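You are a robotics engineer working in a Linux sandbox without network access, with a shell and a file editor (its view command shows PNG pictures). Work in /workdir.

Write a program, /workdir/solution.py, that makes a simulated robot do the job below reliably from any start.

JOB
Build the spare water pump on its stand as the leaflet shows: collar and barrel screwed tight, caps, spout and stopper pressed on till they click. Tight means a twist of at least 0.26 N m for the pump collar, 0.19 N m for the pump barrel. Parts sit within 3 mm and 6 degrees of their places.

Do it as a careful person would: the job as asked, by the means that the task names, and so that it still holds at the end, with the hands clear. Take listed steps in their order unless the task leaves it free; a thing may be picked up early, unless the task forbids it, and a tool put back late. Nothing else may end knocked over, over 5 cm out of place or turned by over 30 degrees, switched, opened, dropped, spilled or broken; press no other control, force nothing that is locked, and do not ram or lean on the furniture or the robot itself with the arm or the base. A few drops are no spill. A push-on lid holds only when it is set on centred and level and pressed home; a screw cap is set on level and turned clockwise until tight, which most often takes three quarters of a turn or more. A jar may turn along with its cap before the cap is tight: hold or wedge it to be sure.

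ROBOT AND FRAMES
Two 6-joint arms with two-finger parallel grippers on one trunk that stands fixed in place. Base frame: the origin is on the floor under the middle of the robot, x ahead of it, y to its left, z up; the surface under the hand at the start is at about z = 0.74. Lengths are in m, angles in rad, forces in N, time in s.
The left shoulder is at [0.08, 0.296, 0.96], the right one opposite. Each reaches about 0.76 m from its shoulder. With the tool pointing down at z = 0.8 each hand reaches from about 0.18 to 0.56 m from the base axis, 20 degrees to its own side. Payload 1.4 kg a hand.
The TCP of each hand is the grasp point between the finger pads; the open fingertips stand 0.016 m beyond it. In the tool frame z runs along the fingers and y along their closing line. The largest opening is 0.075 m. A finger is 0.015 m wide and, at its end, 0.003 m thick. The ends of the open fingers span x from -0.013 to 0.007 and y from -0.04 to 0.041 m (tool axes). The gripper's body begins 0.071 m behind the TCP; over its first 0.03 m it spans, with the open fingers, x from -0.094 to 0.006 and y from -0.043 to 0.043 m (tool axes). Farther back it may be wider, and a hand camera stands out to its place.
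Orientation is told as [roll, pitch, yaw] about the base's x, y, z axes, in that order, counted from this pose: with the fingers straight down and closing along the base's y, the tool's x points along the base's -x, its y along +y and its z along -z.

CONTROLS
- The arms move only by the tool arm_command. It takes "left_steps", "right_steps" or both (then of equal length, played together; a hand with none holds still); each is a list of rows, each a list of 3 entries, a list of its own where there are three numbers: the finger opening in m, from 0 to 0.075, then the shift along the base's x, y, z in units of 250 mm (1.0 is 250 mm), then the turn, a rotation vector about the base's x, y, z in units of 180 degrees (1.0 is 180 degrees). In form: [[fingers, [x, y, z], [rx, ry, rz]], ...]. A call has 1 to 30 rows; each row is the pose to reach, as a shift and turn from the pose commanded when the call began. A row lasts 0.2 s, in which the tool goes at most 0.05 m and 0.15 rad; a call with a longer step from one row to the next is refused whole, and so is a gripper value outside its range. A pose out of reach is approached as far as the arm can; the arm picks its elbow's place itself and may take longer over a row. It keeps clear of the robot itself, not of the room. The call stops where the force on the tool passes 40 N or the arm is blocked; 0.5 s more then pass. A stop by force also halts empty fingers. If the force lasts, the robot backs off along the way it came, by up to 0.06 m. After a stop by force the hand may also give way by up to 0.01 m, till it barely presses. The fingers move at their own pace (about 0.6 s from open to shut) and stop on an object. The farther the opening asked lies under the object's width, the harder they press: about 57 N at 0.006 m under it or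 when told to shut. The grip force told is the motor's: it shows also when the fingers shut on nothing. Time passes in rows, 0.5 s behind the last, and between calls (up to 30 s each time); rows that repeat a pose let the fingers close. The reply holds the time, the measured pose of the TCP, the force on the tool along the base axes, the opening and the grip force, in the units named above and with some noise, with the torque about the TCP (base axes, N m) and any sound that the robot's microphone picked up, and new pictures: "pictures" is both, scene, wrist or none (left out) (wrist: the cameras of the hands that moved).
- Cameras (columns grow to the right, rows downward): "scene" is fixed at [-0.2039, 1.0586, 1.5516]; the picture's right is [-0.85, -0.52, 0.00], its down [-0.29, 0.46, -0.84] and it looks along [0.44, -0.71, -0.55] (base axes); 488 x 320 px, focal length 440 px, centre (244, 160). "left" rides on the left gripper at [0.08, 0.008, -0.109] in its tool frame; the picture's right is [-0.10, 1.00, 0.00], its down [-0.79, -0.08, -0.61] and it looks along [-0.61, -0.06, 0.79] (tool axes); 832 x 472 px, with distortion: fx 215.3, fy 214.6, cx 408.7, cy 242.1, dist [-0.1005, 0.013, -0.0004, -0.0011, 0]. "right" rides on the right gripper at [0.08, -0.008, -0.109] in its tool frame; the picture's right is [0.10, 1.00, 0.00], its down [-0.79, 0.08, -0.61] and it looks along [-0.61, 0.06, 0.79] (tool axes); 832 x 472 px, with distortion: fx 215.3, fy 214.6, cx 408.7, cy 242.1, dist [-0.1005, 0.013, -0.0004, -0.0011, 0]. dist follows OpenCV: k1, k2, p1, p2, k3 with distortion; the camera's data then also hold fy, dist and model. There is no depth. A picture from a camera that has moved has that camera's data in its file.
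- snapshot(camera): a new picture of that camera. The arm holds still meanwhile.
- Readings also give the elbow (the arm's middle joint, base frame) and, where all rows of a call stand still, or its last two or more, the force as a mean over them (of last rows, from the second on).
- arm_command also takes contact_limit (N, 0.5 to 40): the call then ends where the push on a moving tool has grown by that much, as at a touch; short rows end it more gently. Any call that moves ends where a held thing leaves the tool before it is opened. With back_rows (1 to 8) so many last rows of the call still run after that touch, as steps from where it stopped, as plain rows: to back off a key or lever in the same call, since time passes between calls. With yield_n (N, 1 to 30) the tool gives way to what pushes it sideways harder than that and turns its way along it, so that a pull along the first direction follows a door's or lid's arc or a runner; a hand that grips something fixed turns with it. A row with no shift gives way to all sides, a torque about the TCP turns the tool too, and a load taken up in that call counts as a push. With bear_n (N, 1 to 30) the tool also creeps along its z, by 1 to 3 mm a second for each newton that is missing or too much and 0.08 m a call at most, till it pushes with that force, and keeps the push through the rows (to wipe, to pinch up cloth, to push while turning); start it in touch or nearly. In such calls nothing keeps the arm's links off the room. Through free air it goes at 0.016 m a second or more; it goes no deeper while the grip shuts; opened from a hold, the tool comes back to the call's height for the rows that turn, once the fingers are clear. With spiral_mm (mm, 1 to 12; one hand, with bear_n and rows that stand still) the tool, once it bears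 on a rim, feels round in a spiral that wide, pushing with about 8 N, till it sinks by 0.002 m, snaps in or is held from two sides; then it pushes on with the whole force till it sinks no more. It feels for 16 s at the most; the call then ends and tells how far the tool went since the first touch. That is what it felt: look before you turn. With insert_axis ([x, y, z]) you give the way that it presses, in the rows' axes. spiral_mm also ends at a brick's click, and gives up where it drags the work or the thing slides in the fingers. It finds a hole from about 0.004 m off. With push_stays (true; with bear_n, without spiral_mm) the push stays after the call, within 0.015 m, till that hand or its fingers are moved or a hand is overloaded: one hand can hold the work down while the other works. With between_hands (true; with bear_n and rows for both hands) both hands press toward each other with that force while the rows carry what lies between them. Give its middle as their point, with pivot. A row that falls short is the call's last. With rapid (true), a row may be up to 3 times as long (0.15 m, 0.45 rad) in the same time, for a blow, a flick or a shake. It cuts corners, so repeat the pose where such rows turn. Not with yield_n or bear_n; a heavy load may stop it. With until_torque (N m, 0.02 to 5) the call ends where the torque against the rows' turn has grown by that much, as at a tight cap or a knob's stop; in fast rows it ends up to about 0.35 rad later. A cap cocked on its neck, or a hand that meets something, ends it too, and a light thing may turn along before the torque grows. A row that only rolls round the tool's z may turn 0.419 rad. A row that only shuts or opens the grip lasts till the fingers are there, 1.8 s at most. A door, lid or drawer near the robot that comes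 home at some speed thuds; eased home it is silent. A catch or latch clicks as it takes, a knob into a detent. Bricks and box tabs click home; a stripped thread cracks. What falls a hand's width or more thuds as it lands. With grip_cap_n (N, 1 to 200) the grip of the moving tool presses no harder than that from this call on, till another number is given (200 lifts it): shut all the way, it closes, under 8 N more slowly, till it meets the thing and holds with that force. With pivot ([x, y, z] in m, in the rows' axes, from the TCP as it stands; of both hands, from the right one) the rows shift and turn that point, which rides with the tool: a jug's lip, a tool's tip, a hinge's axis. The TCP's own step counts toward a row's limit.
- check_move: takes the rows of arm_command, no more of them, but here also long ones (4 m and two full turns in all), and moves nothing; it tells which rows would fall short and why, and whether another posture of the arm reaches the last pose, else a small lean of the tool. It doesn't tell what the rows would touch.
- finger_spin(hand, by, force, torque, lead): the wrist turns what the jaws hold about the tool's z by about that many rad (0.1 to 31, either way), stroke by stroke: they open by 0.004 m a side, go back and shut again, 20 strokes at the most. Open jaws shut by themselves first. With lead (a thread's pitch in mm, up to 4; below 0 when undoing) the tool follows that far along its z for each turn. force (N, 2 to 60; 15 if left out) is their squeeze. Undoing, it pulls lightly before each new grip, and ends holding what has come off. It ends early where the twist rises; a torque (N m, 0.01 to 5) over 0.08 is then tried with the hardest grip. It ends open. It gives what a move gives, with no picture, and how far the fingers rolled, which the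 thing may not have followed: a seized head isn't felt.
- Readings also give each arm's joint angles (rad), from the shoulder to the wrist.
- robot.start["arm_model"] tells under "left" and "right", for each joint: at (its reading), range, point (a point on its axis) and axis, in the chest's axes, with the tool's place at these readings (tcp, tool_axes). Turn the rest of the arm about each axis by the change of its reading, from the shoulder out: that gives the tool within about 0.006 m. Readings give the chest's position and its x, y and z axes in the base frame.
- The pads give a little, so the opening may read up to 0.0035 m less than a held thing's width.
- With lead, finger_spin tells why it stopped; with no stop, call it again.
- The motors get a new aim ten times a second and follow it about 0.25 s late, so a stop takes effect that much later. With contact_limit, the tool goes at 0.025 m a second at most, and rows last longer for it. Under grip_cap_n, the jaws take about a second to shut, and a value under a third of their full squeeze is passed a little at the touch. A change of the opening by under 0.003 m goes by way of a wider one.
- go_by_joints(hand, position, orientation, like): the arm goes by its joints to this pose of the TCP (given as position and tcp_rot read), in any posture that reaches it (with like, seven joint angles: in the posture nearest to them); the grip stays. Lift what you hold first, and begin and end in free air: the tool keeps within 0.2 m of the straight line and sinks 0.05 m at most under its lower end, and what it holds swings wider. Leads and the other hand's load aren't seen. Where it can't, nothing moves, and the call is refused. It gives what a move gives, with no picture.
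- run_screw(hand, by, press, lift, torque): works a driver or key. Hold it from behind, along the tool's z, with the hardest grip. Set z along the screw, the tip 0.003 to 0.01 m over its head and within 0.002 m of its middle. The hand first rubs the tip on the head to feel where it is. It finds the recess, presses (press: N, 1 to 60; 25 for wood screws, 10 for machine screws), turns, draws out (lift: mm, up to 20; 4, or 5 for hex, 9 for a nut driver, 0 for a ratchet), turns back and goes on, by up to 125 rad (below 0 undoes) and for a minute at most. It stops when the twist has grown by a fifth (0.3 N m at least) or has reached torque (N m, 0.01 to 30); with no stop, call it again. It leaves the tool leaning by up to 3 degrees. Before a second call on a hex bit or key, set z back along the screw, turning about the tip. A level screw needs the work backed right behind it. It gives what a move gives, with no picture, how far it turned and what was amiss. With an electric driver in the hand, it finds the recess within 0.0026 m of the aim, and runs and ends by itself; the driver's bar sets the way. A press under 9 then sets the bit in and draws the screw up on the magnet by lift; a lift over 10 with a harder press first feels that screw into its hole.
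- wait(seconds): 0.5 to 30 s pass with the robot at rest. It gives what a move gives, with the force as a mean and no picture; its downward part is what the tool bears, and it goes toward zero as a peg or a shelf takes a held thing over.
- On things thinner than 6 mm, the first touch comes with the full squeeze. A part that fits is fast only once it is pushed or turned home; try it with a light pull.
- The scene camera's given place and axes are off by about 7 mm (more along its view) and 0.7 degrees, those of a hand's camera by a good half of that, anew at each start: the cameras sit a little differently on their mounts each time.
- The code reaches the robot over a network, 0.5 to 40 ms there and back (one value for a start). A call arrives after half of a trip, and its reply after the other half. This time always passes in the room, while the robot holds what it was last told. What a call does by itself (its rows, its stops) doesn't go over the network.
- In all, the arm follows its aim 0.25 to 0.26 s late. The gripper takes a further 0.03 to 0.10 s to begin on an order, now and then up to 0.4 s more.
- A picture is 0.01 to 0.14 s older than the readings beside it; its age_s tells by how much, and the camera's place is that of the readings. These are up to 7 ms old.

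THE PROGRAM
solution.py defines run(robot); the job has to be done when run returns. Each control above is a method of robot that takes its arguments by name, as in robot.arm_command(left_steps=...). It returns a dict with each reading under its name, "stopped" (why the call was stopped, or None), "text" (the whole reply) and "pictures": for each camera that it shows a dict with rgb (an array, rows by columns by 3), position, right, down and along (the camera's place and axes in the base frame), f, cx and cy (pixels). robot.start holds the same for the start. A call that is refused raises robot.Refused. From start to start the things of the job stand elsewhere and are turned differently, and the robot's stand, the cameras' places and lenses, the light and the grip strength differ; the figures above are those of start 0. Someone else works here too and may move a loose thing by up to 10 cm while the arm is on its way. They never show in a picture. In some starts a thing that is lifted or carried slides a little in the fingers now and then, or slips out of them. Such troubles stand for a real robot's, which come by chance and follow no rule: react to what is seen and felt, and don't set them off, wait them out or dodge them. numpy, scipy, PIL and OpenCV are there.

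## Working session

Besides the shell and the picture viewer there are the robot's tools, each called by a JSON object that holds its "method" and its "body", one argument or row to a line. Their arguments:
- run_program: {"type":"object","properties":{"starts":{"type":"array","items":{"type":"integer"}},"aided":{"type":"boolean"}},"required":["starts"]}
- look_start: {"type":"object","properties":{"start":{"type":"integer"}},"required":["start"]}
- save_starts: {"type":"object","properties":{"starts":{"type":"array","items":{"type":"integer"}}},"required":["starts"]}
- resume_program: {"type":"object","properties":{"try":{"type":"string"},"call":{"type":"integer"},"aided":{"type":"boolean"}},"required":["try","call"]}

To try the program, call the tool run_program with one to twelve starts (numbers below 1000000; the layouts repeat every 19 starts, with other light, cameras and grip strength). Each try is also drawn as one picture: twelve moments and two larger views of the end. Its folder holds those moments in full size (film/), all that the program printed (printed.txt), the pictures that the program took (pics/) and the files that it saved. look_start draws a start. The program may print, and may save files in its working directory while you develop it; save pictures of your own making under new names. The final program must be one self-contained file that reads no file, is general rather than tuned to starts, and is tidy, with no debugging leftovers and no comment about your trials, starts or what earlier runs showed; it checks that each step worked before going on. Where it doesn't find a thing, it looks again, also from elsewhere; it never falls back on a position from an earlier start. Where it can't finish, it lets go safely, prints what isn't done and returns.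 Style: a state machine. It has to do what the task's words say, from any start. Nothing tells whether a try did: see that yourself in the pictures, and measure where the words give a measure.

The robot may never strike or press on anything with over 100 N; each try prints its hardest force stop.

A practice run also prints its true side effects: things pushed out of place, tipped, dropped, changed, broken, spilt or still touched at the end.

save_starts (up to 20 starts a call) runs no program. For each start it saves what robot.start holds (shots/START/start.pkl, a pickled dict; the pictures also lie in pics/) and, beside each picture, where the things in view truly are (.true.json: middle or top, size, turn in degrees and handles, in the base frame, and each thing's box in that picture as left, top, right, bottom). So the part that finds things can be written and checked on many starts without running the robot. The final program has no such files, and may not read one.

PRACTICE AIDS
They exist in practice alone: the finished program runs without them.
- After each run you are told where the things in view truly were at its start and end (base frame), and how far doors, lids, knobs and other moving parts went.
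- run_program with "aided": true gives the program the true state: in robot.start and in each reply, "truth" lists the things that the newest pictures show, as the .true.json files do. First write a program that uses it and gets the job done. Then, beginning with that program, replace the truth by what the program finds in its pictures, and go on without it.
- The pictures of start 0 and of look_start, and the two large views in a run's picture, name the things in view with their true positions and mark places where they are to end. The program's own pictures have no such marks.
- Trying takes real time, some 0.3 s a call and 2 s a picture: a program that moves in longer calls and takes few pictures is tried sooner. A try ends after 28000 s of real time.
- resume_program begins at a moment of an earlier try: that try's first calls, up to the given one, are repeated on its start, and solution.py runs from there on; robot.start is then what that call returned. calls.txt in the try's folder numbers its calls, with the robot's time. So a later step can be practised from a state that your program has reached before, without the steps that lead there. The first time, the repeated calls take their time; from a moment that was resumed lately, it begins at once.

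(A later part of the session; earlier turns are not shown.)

```bash
cd /workdir; ls; wc -l src/*; cat src/10_geometry.py
```

```text
ck
dev
old
pics
runs
shots
solution.py
src
start0
tab.py
v
  223 src/10_geometry.py
  104 src/20_parts.py
  338 src/30_vision.py
  225 src/35_search.py
  106 src/40_arm.py
  243 src/50_hand.py
 1239 total
import copy
import functools
import heapq
import os
from collections import Counter, namedtuple

for _name in ("OMP_NUM_THREADS", "OPENBLAS_NUM_THREADS"):
    os.environ.setdefault(_name, "1")

import cv2
import numpy as np
from scipy.spatial import ConvexHull

MM = 0.001
DEG = np.pi / 180
UP = np.array([0.0, 0.0, 1.0])


# ---------------------------------------------------------------- poses

def turn(w):
    return cv2.Rodrigues(np.asarray(w, float))[0]


def rotvec(R):
    w = np.array([R[2, 1] - R[1, 2], R[0, 2] - R[2, 0], R[1, 0] - R[0, 1]]) / 2
    sine, cosine = np.linalg.norm(w), (np.trace(R) - 1) / 2
    if cosine < -0.99:
        return cv2.Rodrigues(np.ascontiguousarray(R))[0].ravel()
    return w * np.arctan2(sine, cosine) / max(sine, 1e-12)


def pose(R=None, t=(0, 0, 0)):
    T = np.eye(4)
    if R is not None:
        T[:3, :3] = R
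    T[:3, 3] = t
    return T


def shift(x=0.0, y=0.0, z=0.0):
    return pose(t=(x, y, z))


def inverse(T):
    return pose(T[:3, :3].T, -T[:3, :3].T @ T[:3, 3])


def carry(T, points):
    return np.asarray(points, float) @ T[:3, :3].T + T[:3, 3]


def about(point, w):
    """The motion that turns by the rotation vector w about a point."""
    R = turn(w)
    return pose(R, point - R @ point)


def unit(v):
    return v / np.maximum(np.linalg.norm(v, axis=-1, keepdims=True), 1e-12)


def swing(a, b):
    """The shortest rotation vector that takes direction a to direction b."""
    w = np.cross(a, b)
    return unit(w) * np.arctan2(np.linalg.norm(w), np.dot(a, b))


def wrap(angle):
    return (angle + np.pi) % (2 * np.pi) - np.pi


def heading(v):
    return np.arctan2(v[1], v[0])


def tilt(T):
    return np.arccos(np.clip(T[2, 2], -1, 1))


def adjoint(T):
    """Takes a small motion (shift, turn) in the frame T to the base frame."""
    A = np.zeros((6, 6))
    A[:3, :3] = A[3:, 3:] = T[:3, :3]
    A[:3, 3:] = np.cross(T[:3, 3], T[:3, :3].T).T
    return A


def grid(xs, ys, z=0.0):
    return np.stack(np.meshgrid(xs, ys, [z], indexing="ij"), -1)[:, :, 0]


def ramp(value, zero, one):
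    return np.clip((value - zero) / (one - zero), 0, 1)


def hand_axes(yaw, pitch=0.0, roll=0.0):
    """Tool axes in the robot's roll, pitch and yaw; a negative pitch points the fingers ahead."""
    return turn([0, 0, yaw]) @ turn([0, pitch, 0]) @ turn([roll, 0, 0]) @ np.diag([-1.0, 1, -1])


# ---------------------------------------------------------------- solids

class Lathe:
    """A turned solid. The profile (r, z in mm) runs outward along the foot, up, and back in."""

    def __init__(self, profile, place=None, rims=True, tint=None):
        self.corners = np.array(profile, float) * MM
        self.sides = np.roll(self.corners, -1, 0) - self.corners
        self.normals = unit(self.sides[:, ::-1] * [1, -1])
        self.place = np.eye(4) if place is None else place
        self.rims, self.tint = rims, tint
        r, z = self.corners.T
        self.hull = carry(self.place, [(x * r.max(), y * r.max(), h) for x in (-1, 1) for y in (-1, 1)
                                       for h in (z.min(), z.max())])

    def skin(self, step):
        """Points all over the surface that doesn't face the axis."""
        rings = np.vstack([corner + np.linspace(0, 1, int(np.linalg.norm(side) / step) + 2)[:, None] * side
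                           for corner, side, normal in zip(self.corners, self.sides, self.normals) if normal[0] > -0.5])
        return carry(self.place, [(r * np.cos(a), r * np.sin(a), z) for r, z in np.unique(rings.round(6), axis=0)
                                  for a in np.linspace(0, 2 * np.pi, 4 * int(1.6 * r / step + 2), endpoint=False)])

    def contour(self, eye, step):
        """Points, tangents and outward directions of the edges seen from eye, unhidden or not."""
        eye = carry(inverse(self.place), eye)
        reach, bearing = np.hypot(eye[0], eye[1]) + 1e-9, heading(eye)
        found = [np.zeros((0, 7))]
        for i, (r, z) in enumerate(self.corners):
            before, after = self.normals[i - 1], self.normals[i]
            bend = np.arctan2(before[0] * after[1] - before[1] * after[0], before @ after)
            if self.rims and r > 0.1 * MM and bend > 0.05:
                a = np.linspace(0, 2 * np.pi, max(12, int(2 * np.pi * r / step)), endpoint=False)
                seen = [n[0] * (reach * np.cos(a - bearing) - r) + n[1] * (eye[2] - z) > 0
                        for n in (before, after)]
                crease = seen[0] & seen[1] & (bend > 1.2) & (before[0] + after[0] < 0)
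                out = before + after
                rows = np.column_stack([a, r + 0 * a, z + 0 * a, 0 * a, 0 * a, out[0] + 0 * a,
                                        np.where(crease, 0, out[1])])
                found.append(rows[(seen[0] != seen[1]) | crease])
            count = int(round(np.linalg.norm(self.sides[i]) / step))
            if after[0] > 0.1 and count:
                cosine = (after[0] * r + after[1] * (z - eye[2])) / (after[0] * reach)
                if abs(cosine) < 1:
                    line = self.corners[i] + (np.arange(count)[:, None] + 0.5) / count * self.sides[i]
                    for a in (bearing + np.arccos(cosine), bearing - np.arccos(cosine)):
                        found.append(np.column_stack([np.full(count, a), line,
                                                      np.tile([*self.sides[i], *after], (count, 1))]))
        rows = np.vstack(found)
        radial = np.column_stack([np.cos(rows[:, 0]), np.sin(rows[:, 0]), 0 * rows[:, 0]])
        points, along, out = (radial * rows[:, k:k + 1] + UP * rows[:, k + 1:k + 2] for k in (1, 3, 5))
        along = np.where(along.any(1)[:, None], unit(along), np.cross(UP, radial))
        R = self.place[:3, :3]
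        return carry(self.place, points), along @ R.T, out @ R.T

    def hit(self, start, way):
        """How far each ray goes before it meets the surface."""
        p, d = carry(inverse(self.place), start), way @ self.place[:3, :3]
        dd, pd, pp = ((u[:, :2] * v[:, :2]).sum(1)[:, None] for u, v in ((d, d), (p, d), (p, p)))
        (r, z), (dr, dz) = self.corners.T, self.sides.T
        with np.errstate(all="ignore"):
            level = (z - p[:, 2:]) / d[:, 2:]
            radius = np.sqrt(dd * level ** 2 + 2 * pd * level + pp)
            hits = [np.where((dz == 0) & ((radius - r) * (radius - r - dr) < 0), level, np.inf)]
            u, w = r + dr / dz * (p[:, 2:] - z), dr / dz * d[:, 2:]
            a, b = dd - w * w, pd - u * w
            root = np.sqrt(b * b - a * (pp - u * u))
            for t in ((-b - root) / a, (-b + root) / a):
                share = (p[:, 2:] + t * d[:, 2:] - z) / dz
                hits.append(np.where((share > 0) & (share < 1) & (r + dr / 2 > 0), t, np.inf))
        hits = np.hstack(hits)
        return np.where(hits > 0.6 * MM, hits, np.inf).min(1)


class Block:
    """A convex solid given by its corners in mm. If lengthwise, its cuts across z make no outline."""

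    def __init__(self, corners, tint=None, spacing=1, lengthwise=False):
        self.hull = np.array(corners, float) * MM
        hull = ConvexHull(self.hull)
        self.planes, self.tint, self.spacing = hull.equations, tint, spacing
        self.triangles = self.hull[hull.simplices]
        self.edges = [(np.delete(hull.simplices[i], k), i, j) for i, row in enumerate(hull.neighbors)
                      for k, j in enumerate(row) if i < j]
        if lengthwise:
            self.edges = [edge for edge in self.edges if np.ptp(self.hull[edge[0], 2]) or self.hull[edge[0][0], 2] > 0]

    def skin(self, step):
        points = []
        for triangle in self.triangles:
            lengths = np.linalg.norm(triangle - np.roll(triangle, 1, 0), axis=1)
            a, b, c = np.roll(triangle, 2 - lengths.argmax(), 0)
            u, v = np.meshgrid(*[np.linspace(0, 1, int(np.linalg.norm(end - a) / step / self.spacing) + 2)
                                 for end in (b, c)])
            points.append(a + u[u + v < 1.001, None] * (b - a) + v[u + v < 1.001, None] * (c - a))
        return np.unique(np.vstack(points).round(3), axis=0)

    def contour(self, eye, step):
        seen = self.planes[:, :3] @ eye + self.planes[:, 3] > 0
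        found = [np.zeros((0, 9))]
        for ends, i, j in self.edges:
            a, b = self.hull[ends]
            count = int(np.linalg.norm(b - a) / step / self.spacing)
            if seen[i] != seen[j] and count:
                line = a + (np.arange(count)[:, None] + 0.5) / count * (b - a)
                out = self.planes[i, :3] + self.planes[j, :3]
                found.append(np.hstack([line, np.tile([*unit(b - a), *out], (count, 1))]))
        return np.split(np.vstack(found), 3, axis=1)

    def hit(self, start, way):
        outside, rate = start @ self.planes[:, :3].T + self.planes[:, 3], way @ self.planes[:, :3].T
        t = -outside / np.where(np.abs(rate) < 1e-9, 1e-9, rate)
        enter = np.where(rate <= -1e-9, t, 0).max(1)
        leave = np.where(rate > -1e-9, t, np.inf).min(1)
        return np.where(leave > enter + 0.6 * MM, enter, np.inf)


def pipe(path, radius):
    """Short cylinders along a path (mm)."""
    path = np.array(path, float)
    return [Lathe([(0, 0), (radius, 0), (radius, length), (0, length)],
                  pose(turn(swing(UP, unit(b - a))), a * MM), rims=False)
            for a, b in zip(path, path[1:]) for length in [np.linalg.norm(b - a)]]
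```

```bash
cd /workdir; cat src/20_parts.py
```

```text
# ---------------------------------------------------------------- the kit

TABLE, BOARD_TOP = 0.740, 0.749
LIGHT, DARK, BLUE = (0.33, 0.33, 0.33), (-0.33, -0.33, -0.33), (-0.7, 0.0, 0.8)
SPOUT_SOCKET, VENT_SOCKET = shift(0, -40 * MM, 13.6 * MM), shift(0, 38.4 * MM, 13.6 * MM)

# A finger's cuts across the tool's z: z, back edge, inner face, outer face.
FINGER = ((15.9, -5, 0.3, 2.7), (-12, -32.3, 0.7, 7.8), (-36, -59.2, 1.5, 17.5), (-50, -78, 1.5, 24))


def cup(radius, height, hole=0.0, floor=0.0, chamfer=1.2):
    """A round part with a chamfered top, and a hole that goes down to `floor`."""
    inside = [(hole, height), (hole, floor), (0, floor)] if hole else [(0, height)]
    outside = [(0, 0), (radius, 0), (radius, height - chamfer), (radius - chamfer, height)]
    return [(hole, 0)] + outside[1:] + inside[:1] if hole and not floor else outside + inside


def spout_solids():
    """The spout stands on its plug and points along -y."""
    bend = [(9.7 * np.cos(a), 49 + 9.7 * np.sin(a)) for a in np.linspace(0, np.pi / 2, 4)]
    path = [(0, 0, 27)] + [(0, y - 9.7, z) for y, z in bend] + [(0, -60.6 - y, z) for y, z in bend[::-1]]
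    return pipe(path + [(0, -70.3, 44)], 5.1) + [
        Lathe([(0, 0), (5, 0), (5, 13.3), (8, 13.3), (8, 27), (0, 27)]),
        Lathe([(0, 30.5), (6.5, 30.5), (6.5, 44), (0, 44)], shift(0, -70.3 * MM), tint=BLUE)]


def box(x, y, z, **options):
    return Block([(i, j, k) for i in x for j in y for k in z], **options)


@functools.lru_cache(64)
def finger_solids(gap, levels=FINGER[:3]):
    """Both fingers in the tool's frame."""
    return [Block([(x, side * (gap / 2 / MM + y), z) for z, back, inner, outer in pair
                   for x, y in ((6, inner), (6, outer), (back, inner), (back + 0.6 * (outer - 2.7), 0.86 * outer))],
                  lengthwise=True)
            for side in (1, -1) for pair in zip(levels, levels[1:])]


@functools.lru_cache(64)
def hand_solids(gap):
    """What lies behind the fingers: their roots, the rack, the gripper's body, the wrist and the camera."""
    width = max(46, gap / 2 / MM + 26)
    return finger_solids(gap, FINGER[2:]) + [
        box((-84, 6), (-width, width), (-72, -50)), box((-94, 6), (-43, 43), (-102, -71)),
        box((-76, -12), (-32, 32), (-190, -102)), box((60, 110), (-30, 30), (-145, -97)),
        box((-12, 60), (-20, 20), (-150, -120))]


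BOARD_SIZE, PLATE = np.array([409.5, 159.0]) * MM, np.array([69.6, 59.3, 11]) * MM
BOARD = [box((-409.5, 409.5), (-159, 159), (-0.4, 0), spacing=2)]
HOLDERS = [Lathe(cup(radius, height), shift(x * MM, y * MM))
           for x, y, radius, height in ((-330.5, 90.1, 13, 30), (320.6, -29.3, 9, 11.5),
                                        (240.3, 0.2, 10.6, 16.4), (240.3, -70, 8, 30))]
SPOUT_HOLDER = shift(240.3 * MM, 0.2 * MM, 3 * MM)
LEAFLET = [Block([(x, y, z) for x in (-210.5, 210.5) for y, z in ((-96.3, 4), (54.8, 265.4), (96.3, 4))], spacing=2.5)]

# Redness and blueness against the board; the other parts are white or grey.
HUES = {"stand": (-0.17, 0.28), "seal": (0.67, -0.7), "pin": (1.11, -0.08), "plunger": (-0.49, 0.51),
        "valve cap": (-0.53, -0.34), "push cap": (-0.17, 0.45), "stopper": (0.28, -0.97)}
SHAPES = {
    "stand": ([Lathe([(19, 11), (24, 11), (24, 63.1), (30.2, 63.1), (30.2, 66.1), (24.1, 66.1), (24.1, 89), (23, 90), (19, 90)]),
               box((-69.6, 69.6), (-59.3, 59.3), (0, 11), tint=DARK, spacing=1.5)], (-0.5, 0.1, 0.7)),
    "seal": ([Lathe([(12.7, 0), (18, 0), (18, 8.8), (23.7, 8.8), (23.7, 10.8), (12.7, 10.8)])], (0.8, 0.0, -0.7)),
    "tube": ([Lathe([(0, 0), (7.6, 0), (7.6, 70), (13.6, 70), (13.6, 73.5), (10.6, 73.5), (10.6, 83.5), (7.3, 83.5), (7.3, 74), (0, 74)])], LIGHT),
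    "pin": ([Lathe(cup(6.5, 18, chamfer=1.2))], (0.9, -0.5, -0.4)),
    "spring": ([Lathe(cup(16.3, 34.3, 14.4, chamfer=0.4))], LIGHT),
    "bellows": ([Lathe([(18, 0), (20.1, 0), (20.1, 37.9), (18.3, 39.7), (0, 39.7), (0, 37), (18, 37)])], LIGHT),
    "plunger": ([Lathe([(20.5, 0), (23.5, 0), (23.5, 8.8), (16.8, 8.8), (16.8, 39.2), (16.2, 39.8), (0, 39.8), (0, 6.5), (20.5, 6.5)])], BLUE),
    "collar": ([Lathe([(25, 0), (28.5, 0), (28.5, 19.5), (27.7, 20.3), (23.8, 20.3), (23.8, 28.9), (23.2, 29.5), (20.9, 29.5), (20.9, 19.4), (8.1, 19.4), (8.1, 16.4), (25, 16.4)]),
                Lathe(cup(8.5, 20, 5.4, 2, 0.5), SPOUT_SOCKET), Lathe(cup(6.9, 20, 3.8, 2, 0.5), VENT_SOCKET)], LIGHT),
    "valve cap": ([Lathe([(11, 0), (13.4, 0), (13.4, 21.9), (12.4, 22.9), (2.2, 22.9), (2.2, 19), (11, 19)])], (-0.7, 0.9, -0.2)),
    "barrel": ([Lathe([(25, 0), (27.6, 0), (27.6, 48.5), (26.1, 50), (17.4, 50), (17.4, 46.5), (25, 46.5)])], LIGHT),
    "push cap": ([Lathe([(17.2, 0), (21.5, 0), (21.5, 13), (18, 16.6), (0, 16.6), (0, 10), (17.2, 10)])], (-0.6, -0.4, 1.0)),
    "spout": (spout_solids(), LIGHT),
    "stopper": ([Lathe([(0, 0), (3.3, 0), (3.3, 8.7), (6.8, 8.7), (6.8, 22.2), (5, 24), (0, 24)])], (0.5, 0.4, -0.9)),
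}


class Step(namedtuple("Step", "name joint host seat mouth grip width early")):
    """One step of the leaflet. Heights are those of the part's foot over the stand's foot.

    The part goes onto its `host`, touches the pump first at `mouth` and ends at `seat`. The pads take it
    `grip` over its foot, where it is `width` wide, and let it go `early` over its seat."""


STEPS = {name: Step(name, joint, host, *np.array(sizes) * MM) for name, joint, host, *sizes in (
    ("stand", "stood", None, 0, 0, 78, 48.2, 0),
    ("seal", "laid", "stand", 82, 90, 12, 47.4, 4),
    ("collar", "screwed", "stand", 77, 93, 15, 57, 6),
    ("tube", "laid", "collar", 27, 96.4, 82, 21.2, 0),
    ("pin", "laid", "tube", 101, 110.5, 15, 13, 3),
    ("valve cap", "pressed", "tube", 101, 119, 17, 26.8, 0),
    ("spring", "laid", "valve cap", 97, 124, 29, 32.6, 0),
    ("bellows", "laid", "collar", 97, 131.3, 31, 40.2, 0),
    ("plunger", "laid", "bellows", 130, 136.7, 31, 33.6, 0),
    ("barrel", "screwed", "collar", 97, 170, 41, 55.2, 6),
    ("push cap", "pressed", "plunger", 160, 170, 9, 43, 0),
    ("spout", "pressed", "collar", 98, 110.6, 41, 10.2, 0),
    ("stopper", "pressed", "collar", 102, 110.6, 18, 13.6, 0))}
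SOCKETS = {"spout": SPOUT_SOCKET, "stopper": VENT_SOCKET}
PITCH = 3 * MM
```

```bash
cd /workdir; cat src/30_vision.py
```

```text
# ---------------------------------------------------------------- estimation

class Belief:
    """A Kalman filter over the poses of all frames and the errors of both arms."""

    def __init__(self):
        self.spread = np.zeros((0, 0))
        self.members = []

    def add(self, member, sigma):
        size = len(self.spread)
        member.belief, member.slot = self, slice(size, size + len(sigma))
        self.members.append(member)
        self.spread = np.pad(self.spread, (0, len(sigma)))
        self.forget(member, sigma)

    def forget(self, member, sigma):
        self.spread[member.slot, :] = self.spread[:, member.slot] = 0
        self.loosen(member, sigma)

    def loosen(self, member, sigma):
        self.spread[member.slot, member.slot] += np.diag(np.square(sigma))

    def fade(self, frame, share, sigma):
        """Keep only a share of what is known about a small pose error that changes as things move."""
        frame.local = pose(turn(share * rotvec(frame.local[:3, :3])), share * frame.local[:3, 3])
        self.spread[frame.slot, :] *= share
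        self.spread[:, frame.slot] *= share
        self.loosen(frame, sigma * np.sqrt(1 - share ** 2))

    def nudge(self, step):
        for member in self.members:
            member.nudge(step[member.slot])

    def solve(self, information, pull, moved):
        """The total change of the state, given evidence taken after a change of `moved`."""
        system = np.eye(len(moved)) + information @ self.spread
        return self.spread @ np.linalg.solve(system, pull + information @ moved)

    def learn(self, information):
        spread = np.linalg.solve(np.eye(len(self.spread)) + self.spread @ information, self.spread)
        self.spread = (spread + spread.T) / 2

    def observe(self, rates, misses, sigma):
        """Take in measurements that differ from the belief by `misses`."""
        rates = rates / np.reshape(sigma, (-1, 1))
        self.nudge(self.solve(rates.T @ rates, rates.T @ (misses / sigma), np.zeros(len(self.spread))))
        self.learn(rates.T @ rates)


def doubt(across, along=None, lean=0.0, spin=0.0):
    """Standard deviations of a frame (mm, degrees): across and along its z, leaning, spinning."""
    along = across if along is None else along
    return np.array([across * MM, across * MM, along * MM, lean * DEG, lean * DEG, spin * DEG])


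class Frame:
    """A pose in the belief, relative to a parent frame or to the base."""

    def __init__(self, belief, parent=None, local=None, sigma=np.zeros(6)):
        self.parent, self.local = parent, np.eye(4) if local is None else local
        belief.add(self, sigma)

    def put(self, parent, local, sigma):
        self.parent, self.local = parent, local
        self.belief.forget(self, sigma)

    def attach(self, parent, sigma=np.zeros(6)):
        """Give the frame a new parent without moving it, and doubt its place a little more."""
        change = np.eye(len(self.belief.spread))
        change[self.slot] = adjoint(inverse(self.pose())) @ (self.rates() - parent.rates())
        self.belief.spread = change @ self.belief.spread @ change.T
        self.parent, self.local = parent, inverse(parent.pose()) @ self.pose()
        self.belief.loosen(self, sigma)

    def nudge(self, step):
        self.local = self.local @ pose(turn(step[3:]), step[:3])

    def pose(self):
        return self.parent.pose() @ self.local if self.parent else self.local

    def place(self):
        return self.pose()[:3, 3]

    def frozen(self, parent):
        """A copy that stays where the frame is now, as seen from `parent`."""
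        still = copy.copy(self)
        still.parent, still.local = parent, inverse(parent.pose()) @ self.pose()
        return still

    def rates(self):
        """How the frame moves in the base frame as the belief's state changes."""
        rates = self.parent.rates() if self.parent else np.zeros((6, len(self.belief.spread)))
        rates[:, self.slot] += adjoint(self.pose())
        return rates


class Body(Frame):
    """A frame with a shape, a colour, and an outline that is true to `blur` pixels."""

    def __init__(self, belief, name, solids, tint, parent=None, blur=0.15):
        super().__init__(belief, parent)
        self.name, self.tint, self.blur, self.known = name, tint, blur, False
        self.shape(solids)

    def shape(self, solids):
        self.solids = solids
        corners = np.vstack([solid.hull for solid in solids])
        self.middle = (corners.min(0) + corners.max(0)) / 2
        self.size = np.linalg.norm(corners - self.middle, axis=1).max()

    def skin(self):
        return np.vstack([solid.skin(5 * MM) for solid in self.solids])


class Part(Body):
    """A body that is handled. `rests` are its stable poses on a level surface, upright first."""

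    def __init__(self, belief, name, parent):
        super().__init__(belief, name, *SHAPES[name], parent)
        self.core = self.skin if name == "spout" else self.solids[0].skin(5 * MM)
        self.rests, self.radius = [np.eye(4)], self.core[self.core[:, 2] < MM, 0].max()
        centre, planes = self.core.mean(0), ConvexHull(self.core).equations
        heights = -(planes[:, :3] @ centre + planes[:, 3])
        stable = ((centre + planes[:, :3] * heights[:, None]) @ planes[:, :3].T + planes[:, 3]).max(1) < 1e-6
        stable &= (heights < 0.95 * np.linalg.norm(self.core - centre, axis=1).max()) & (name != "stand")
        for *down, offset in planes[stable][heights[stable].argsort()]:
            down = np.array(down if name == "spout" else [np.hypot(*down[:2]), 0, down[2]])
            if all(down @ rest[2, :3] > -0.8 for rest in self.rests):
                rest = pose(turn(swing(down + [1e-6, 0, 0], -UP)), (0, 0, -offset))
                self.rests.append(pose(t=-carry(rest, self.middle) * [1, 1, 0]) @ rest)


# ---------------------------------------------------------------- pictures

def camera_pose(picture):
    u, _, v = np.linalg.svd(np.column_stack([picture[key] for key in ("right", "down", "along")]))
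    return pose(u @ v, picture["position"])


def sample(image, pixels):
    pixels = pixels.astype(np.float32)
    return np.float32(cv2.remap(image, pixels[..., 0], pixels[..., 1], cv2.INTER_CUBIC,
                                borderMode=cv2.BORDER_REPLICATE))


class Outline:
    """Visible edge points of a body: in space, in the picture, their normals and colour weights."""

    def __init__(self, points, pixels, normals, tints, total):
        self.points, self.pixels, self.normals, self.tints, self.total = points, pixels, normals, tints, total

    def __len__(self):
        return len(self.points)


class View:
    """One picture and the frame of the camera that took it."""

    RANGE, LEAST = 0.62, 0.22

    def __init__(self, picture, camera):
        self.image = np.ascontiguousarray(picture["rgb"])
        self.camera = camera
        self.focal = np.array([picture["f"], picture.get("fy", picture["f"])])
        self.centre = np.array([picture["cx"], picture["cy"]])
        self.lens = np.array(picture.get("dist", np.zeros(5)), float)

    def local_pixels(self, p):
        x, y = (p[..., k] / np.maximum(p[..., 2], MM) for k in (0, 1))
        k1, k2, p1, p2, _ = self.lens
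        r2 = x * x + y * y
        k = 1 + k1 * r2 + k2 * r2 * r2
        return np.stack([x * k + 2 * p1 * x * y + p2 * (r2 + 2 * x * x),
                         y * k + p1 * (r2 + 2 * y * y) + 2 * p2 * x * y], -1) * self.focal + self.centre

    def pixels(self, points):
        return self.local_pixels(carry(inverse(self.camera.pose()), points))

    def covers(self, points, border=5):
        p = carry(inverse(self.camera.pose()), points)
        pixels = self.local_pixels(p)
        inside = ((pixels > border) & (pixels < np.array(self.image.shape[1::-1]) - 1 - border)).all(-1)
        return inside & (p[..., 2] > 0.4 * np.linalg.norm(p, axis=-1)) & (np.linalg.norm(p, axis=-1) < self.RANGE)

    def hidden(self, points, bodies):
        """Which points lie behind any of the bodies; the camera's own housing hides nothing."""
        way = self.camera.place() - points
        length = np.linalg.norm(way, axis=1) - 0.045
        way, hidden = unit(way), np.zeros(len(points), bool)
        for body in bodies:
            T = body.pose()
            offset = carry(T, body.middle) - points
            nearest = np.clip((offset * way).sum(1), 0, length)[:, None] * way
            near = (np.linalg.norm(offset - nearest, axis=1) < body.size) & ~hidden
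            if near.any():
                start, ray = carry(inverse(T), points[near]), way[near] @ T[:3, :3]
                hidden[near] = np.min([solid.hit(start, ray) for solid in body.solids], axis=0) < length[near]
        return hidden

    def shows(self, points, blockers):
        flat = points.reshape(-1, 3)
        seen = self.covers(flat)
        seen[seen] = ~self.hidden(flat[seen], blockers)
        return seen.reshape(points.shape[:-1])

    def outline(self, body, others=(), spacing=2.5):
        T, eye = body.pose(), self.camera.place()
        step = spacing * max(np.linalg.norm(carry(T, body.middle) - eye), 0.08) / self.focal[0]
        pieces = [solid.contour(carry(inverse(T), eye), step) for solid in body.solids]
        tints = np.vstack([np.tile(body.tint if solid.tint is None else solid.tint, (len(piece[0]), 1))
                           for solid, piece in zip(body.solids, pieces)])
        points, along, out = (np.vstack(column) @ T[:3, :3].T for column in zip(*pieces))
        points += T[:3, 3]
        keep = ~self.hidden(points, [body])
        total = keep.sum()
        keep &= self.covers(points) & (np.linalg.norm(np.cross(along, unit(eye - points)), axis=1) > 0.25)
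        keep[keep] = ~self.hidden(points[keep], [other for other in others if other is not body])
        points, along, out = points[keep], along[keep], out[keep]
        pixels = self.pixels(points)
        normals = unit(self.pixels(points + 1e-4 * along) - pixels)[:, ::-1] * [1, -1]
        normals *= np.sign(((self.pixels(points + 1e-4 * out) - pixels) * normals).sum(1))[:, None]
        return Outline(points, pixels, normals, tints[keep], total)

    def edges(self, outline, reach):
        """For each outline point the offset (pixels) and strength of the likeliest edge along its normal."""
        steps = np.arange(-reach - 1, reach + 1.01, 0.5)
        across = steps[None, :, None] * outline.normals[:, None]
        sideways = outline.normals[:, ::-1] * [1, -1]
        colours = sum(sample(self.image, (outline.pixels + k * sideways)[:, None] + across) for k in (-1, 0, 1)) / 3
        level = (colours * outline.tints[:, None]).sum(2)
        fall = level[:, :-2] - level[:, 2:]
        fall = np.maximum(fall, -0.15 * fall)
        peak = (fall[:, 1:-1] >= fall[:, :-2]) & (fall[:, 1:-1] >= fall[:, 2:])
        merit = peak * np.sqrt(fall[:, 1:-1]) * np.exp(-0.5 * (steps[2:-2] / (0.8 * reach)) ** 2)
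        best, rows = merit.argmax(1) + 1, np.arange(len(outline))
        a, b, c = (fall[rows, best + k] for k in (-1, 0, 1))
        offset = steps[1:-1][best] + np.clip(0.25 * (a - c) / np.minimum(a - 2 * b + c, -1e-6), -0.25, 0.25)
        return offset, b * (merit.max(1) > 0)

    def matches(self, outline, reach, likeness=None):
        """How well the outline fits the picture (up to 1) for each shift of up to `reach` pixels.

        With an image of how like the body each pixel's colour is, only edges of that colour count."""
        pick = np.unique(np.linspace(0, len(outline) - 1, 120).astype(int))
        pixels = np.rint(outline.pixels[pick]).astype(int)
        corner, size = pixels.min(0) - reach - 3, np.ptp(pixels, axis=0) + 2 * reach + 7

        def patch(image):
            return cv2.GaussianBlur(cv2.getRectSubPix(image, size, corner + (size - 1) / 2, patchType=cv2.CV_32F),
                                    (0, 0), 0.8)

        def slope(tint):
            level, trust = patch(self.image) @ np.float32(tint), 1
            if likeness is not None:
                like = patch(likeness)
                level, trust = level + 0.1 * like, ramp(cv2.dilate(like, np.ones((5, 5))), -60, 130) ** (1 / 3)
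            fall = np.stack([cv2.Sobel(level, -1, 1, 0), cv2.Sobel(level, -1, 0, 1)]) / -8
            return trust * fall / np.sqrt((fall ** 2).sum(0) + 3.0 ** 2)

        tints = list(map(tuple, outline.tints[pick].tolist()))
        slopes, side = {tint: slope(tint) for tint in set(tints)}, 2 * reach + 1
        score = np.zeros((side, side), np.float32)
        for (u, v), normal, tint in zip(pixels - corner - reach, outline.normals[pick].tolist(), tints):
            across, down = slopes[tint][:, v:v + side, u:u + side]
            cosine = np.maximum(across * normal[0] + down * normal[1], 0)
            score += cosine * cosine * cosine
        return score / len(pick)

    def levers(self, points, directions):
        """Pixels that each point goes along its direction for a small motion in the base frame."""
        pixels = self.pixels(points)
        gain = np.stack([((self.pixels(points + 1e-6 * axis) - pixels) * directions).sum(1) / 1e-6
                         for axis in np.eye(3)], 1)
        return np.hstack([gain, np.cross(points, gain)])

    def relative_rates(self, body):
        return body.rates() - self.camera.rates()

    def clear(self, body, others):
        """Whether the body is near, well inside the picture and hardly hidden."""
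        outline, sight = self.outline(body, others), carry(inverse(self.camera.pose()), body.place())
        return len(outline) > 0.7 * outline.total and np.linalg.norm(sight) < min(0.36, 1.6 * sight[2])

    def locate(self, body, others):
        """Move the belief to the body's outline, if that is where the belief allows; tells how well it shows."""
        outline = self.outline(body, others)
        if len(outline) < max(12, 0.2 * outline.total):
            return None
        belief = body.belief
        rates = self.levers(np.tile(outline.points.mean(0), (2, 1)), np.eye(2)) @ self.relative_rates(body)
        spread = rates @ belief.spread @ rates.T + np.eye(2)
        reach = int(min(64, 3.5 * np.sqrt(spread.diagonal().max()) + 1))
        shifts = np.dstack(np.meshgrid(*[np.arange(-reach, reach + 1)] * 2))
        distance = (shifts @ np.linalg.inv(spread) * shifts).sum(2)
        score = self.matches(outline, reach)
        best = np.unravel_index((score - 0.008 * distance).argmax(), score.shape)
        if score[best] > self.LEAST and reach > 6:
            belief.observe(rates, shifts[best], 1.5)
        return score[best]

    def evidence(self, body, others, reach):
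        """What the edges near the body's outline say: information, pull, and the share that agrees."""
        outline = self.outline(body, others)
        if len(outline) < 8:
            return 0, 0, 0.0
        offset, strength = self.edges(outline, reach)
        weight = np.minimum(strength / 15, 1) ** 2 / (1 + (offset / (0.3 * reach)) ** 2) ** 2 / max(0.5, reach - 4) ** 2
        middle = outline.points.mean(0)
        rates = adjoint(pose(t=-middle)) @ self.relative_rates(body)
        levers = np.column_stack([self.levers(outline.points, outline.normals) @ adjoint(pose(t=middle)),
                                  np.ones(len(outline))])
        information, pull = levers.T @ (levers * weight[:, None]), levers.T @ (weight * offset)
        # No outline is trusted beyond a slight shift, turn and swelling of all its edges.
        blur = body.blur * np.linalg.norm(middle - self.camera.place()) / self.focal[0]
        slack = np.array([blur] * 3 + [max(0.1 * DEG, blur / body.size)] * 3 + [body.blur]) ** 2
        damp = np.linalg.inv(np.eye(7) + information * slack)
        agreed = np.mean((np.abs(offset) < 1) & (strength > 4))
        return rates.T @ (damp @ information)[:6, :6] @ rates, rates.T @ (damp @ pull)[:6], agreed

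    def fit(self, bodies, others, reaches=(4, 3, 2.5, 2, 1.5)):
        """Bring the belief in line with the bodies' outlines; tells how much of each agrees."""
        belief = self.camera.belief
        moved, agreed = np.zeros(len(belief.spread)), {}
        for reach in reaches:
            information, pull = np.zeros_like(belief.spread), np.zeros_like(moved)
            for body in bodies:
                more, harder, agreed[body] = self.evidence(body, others, reach)
                if reach > 2 or agreed[body] > 0.35:
                    information, pull = information + more, pull + harder
            total = belief.solve(information, pull, moved)
            belief.nudge(total - moved)
            moved = total
        belief.learn(information)
        return agreed
```

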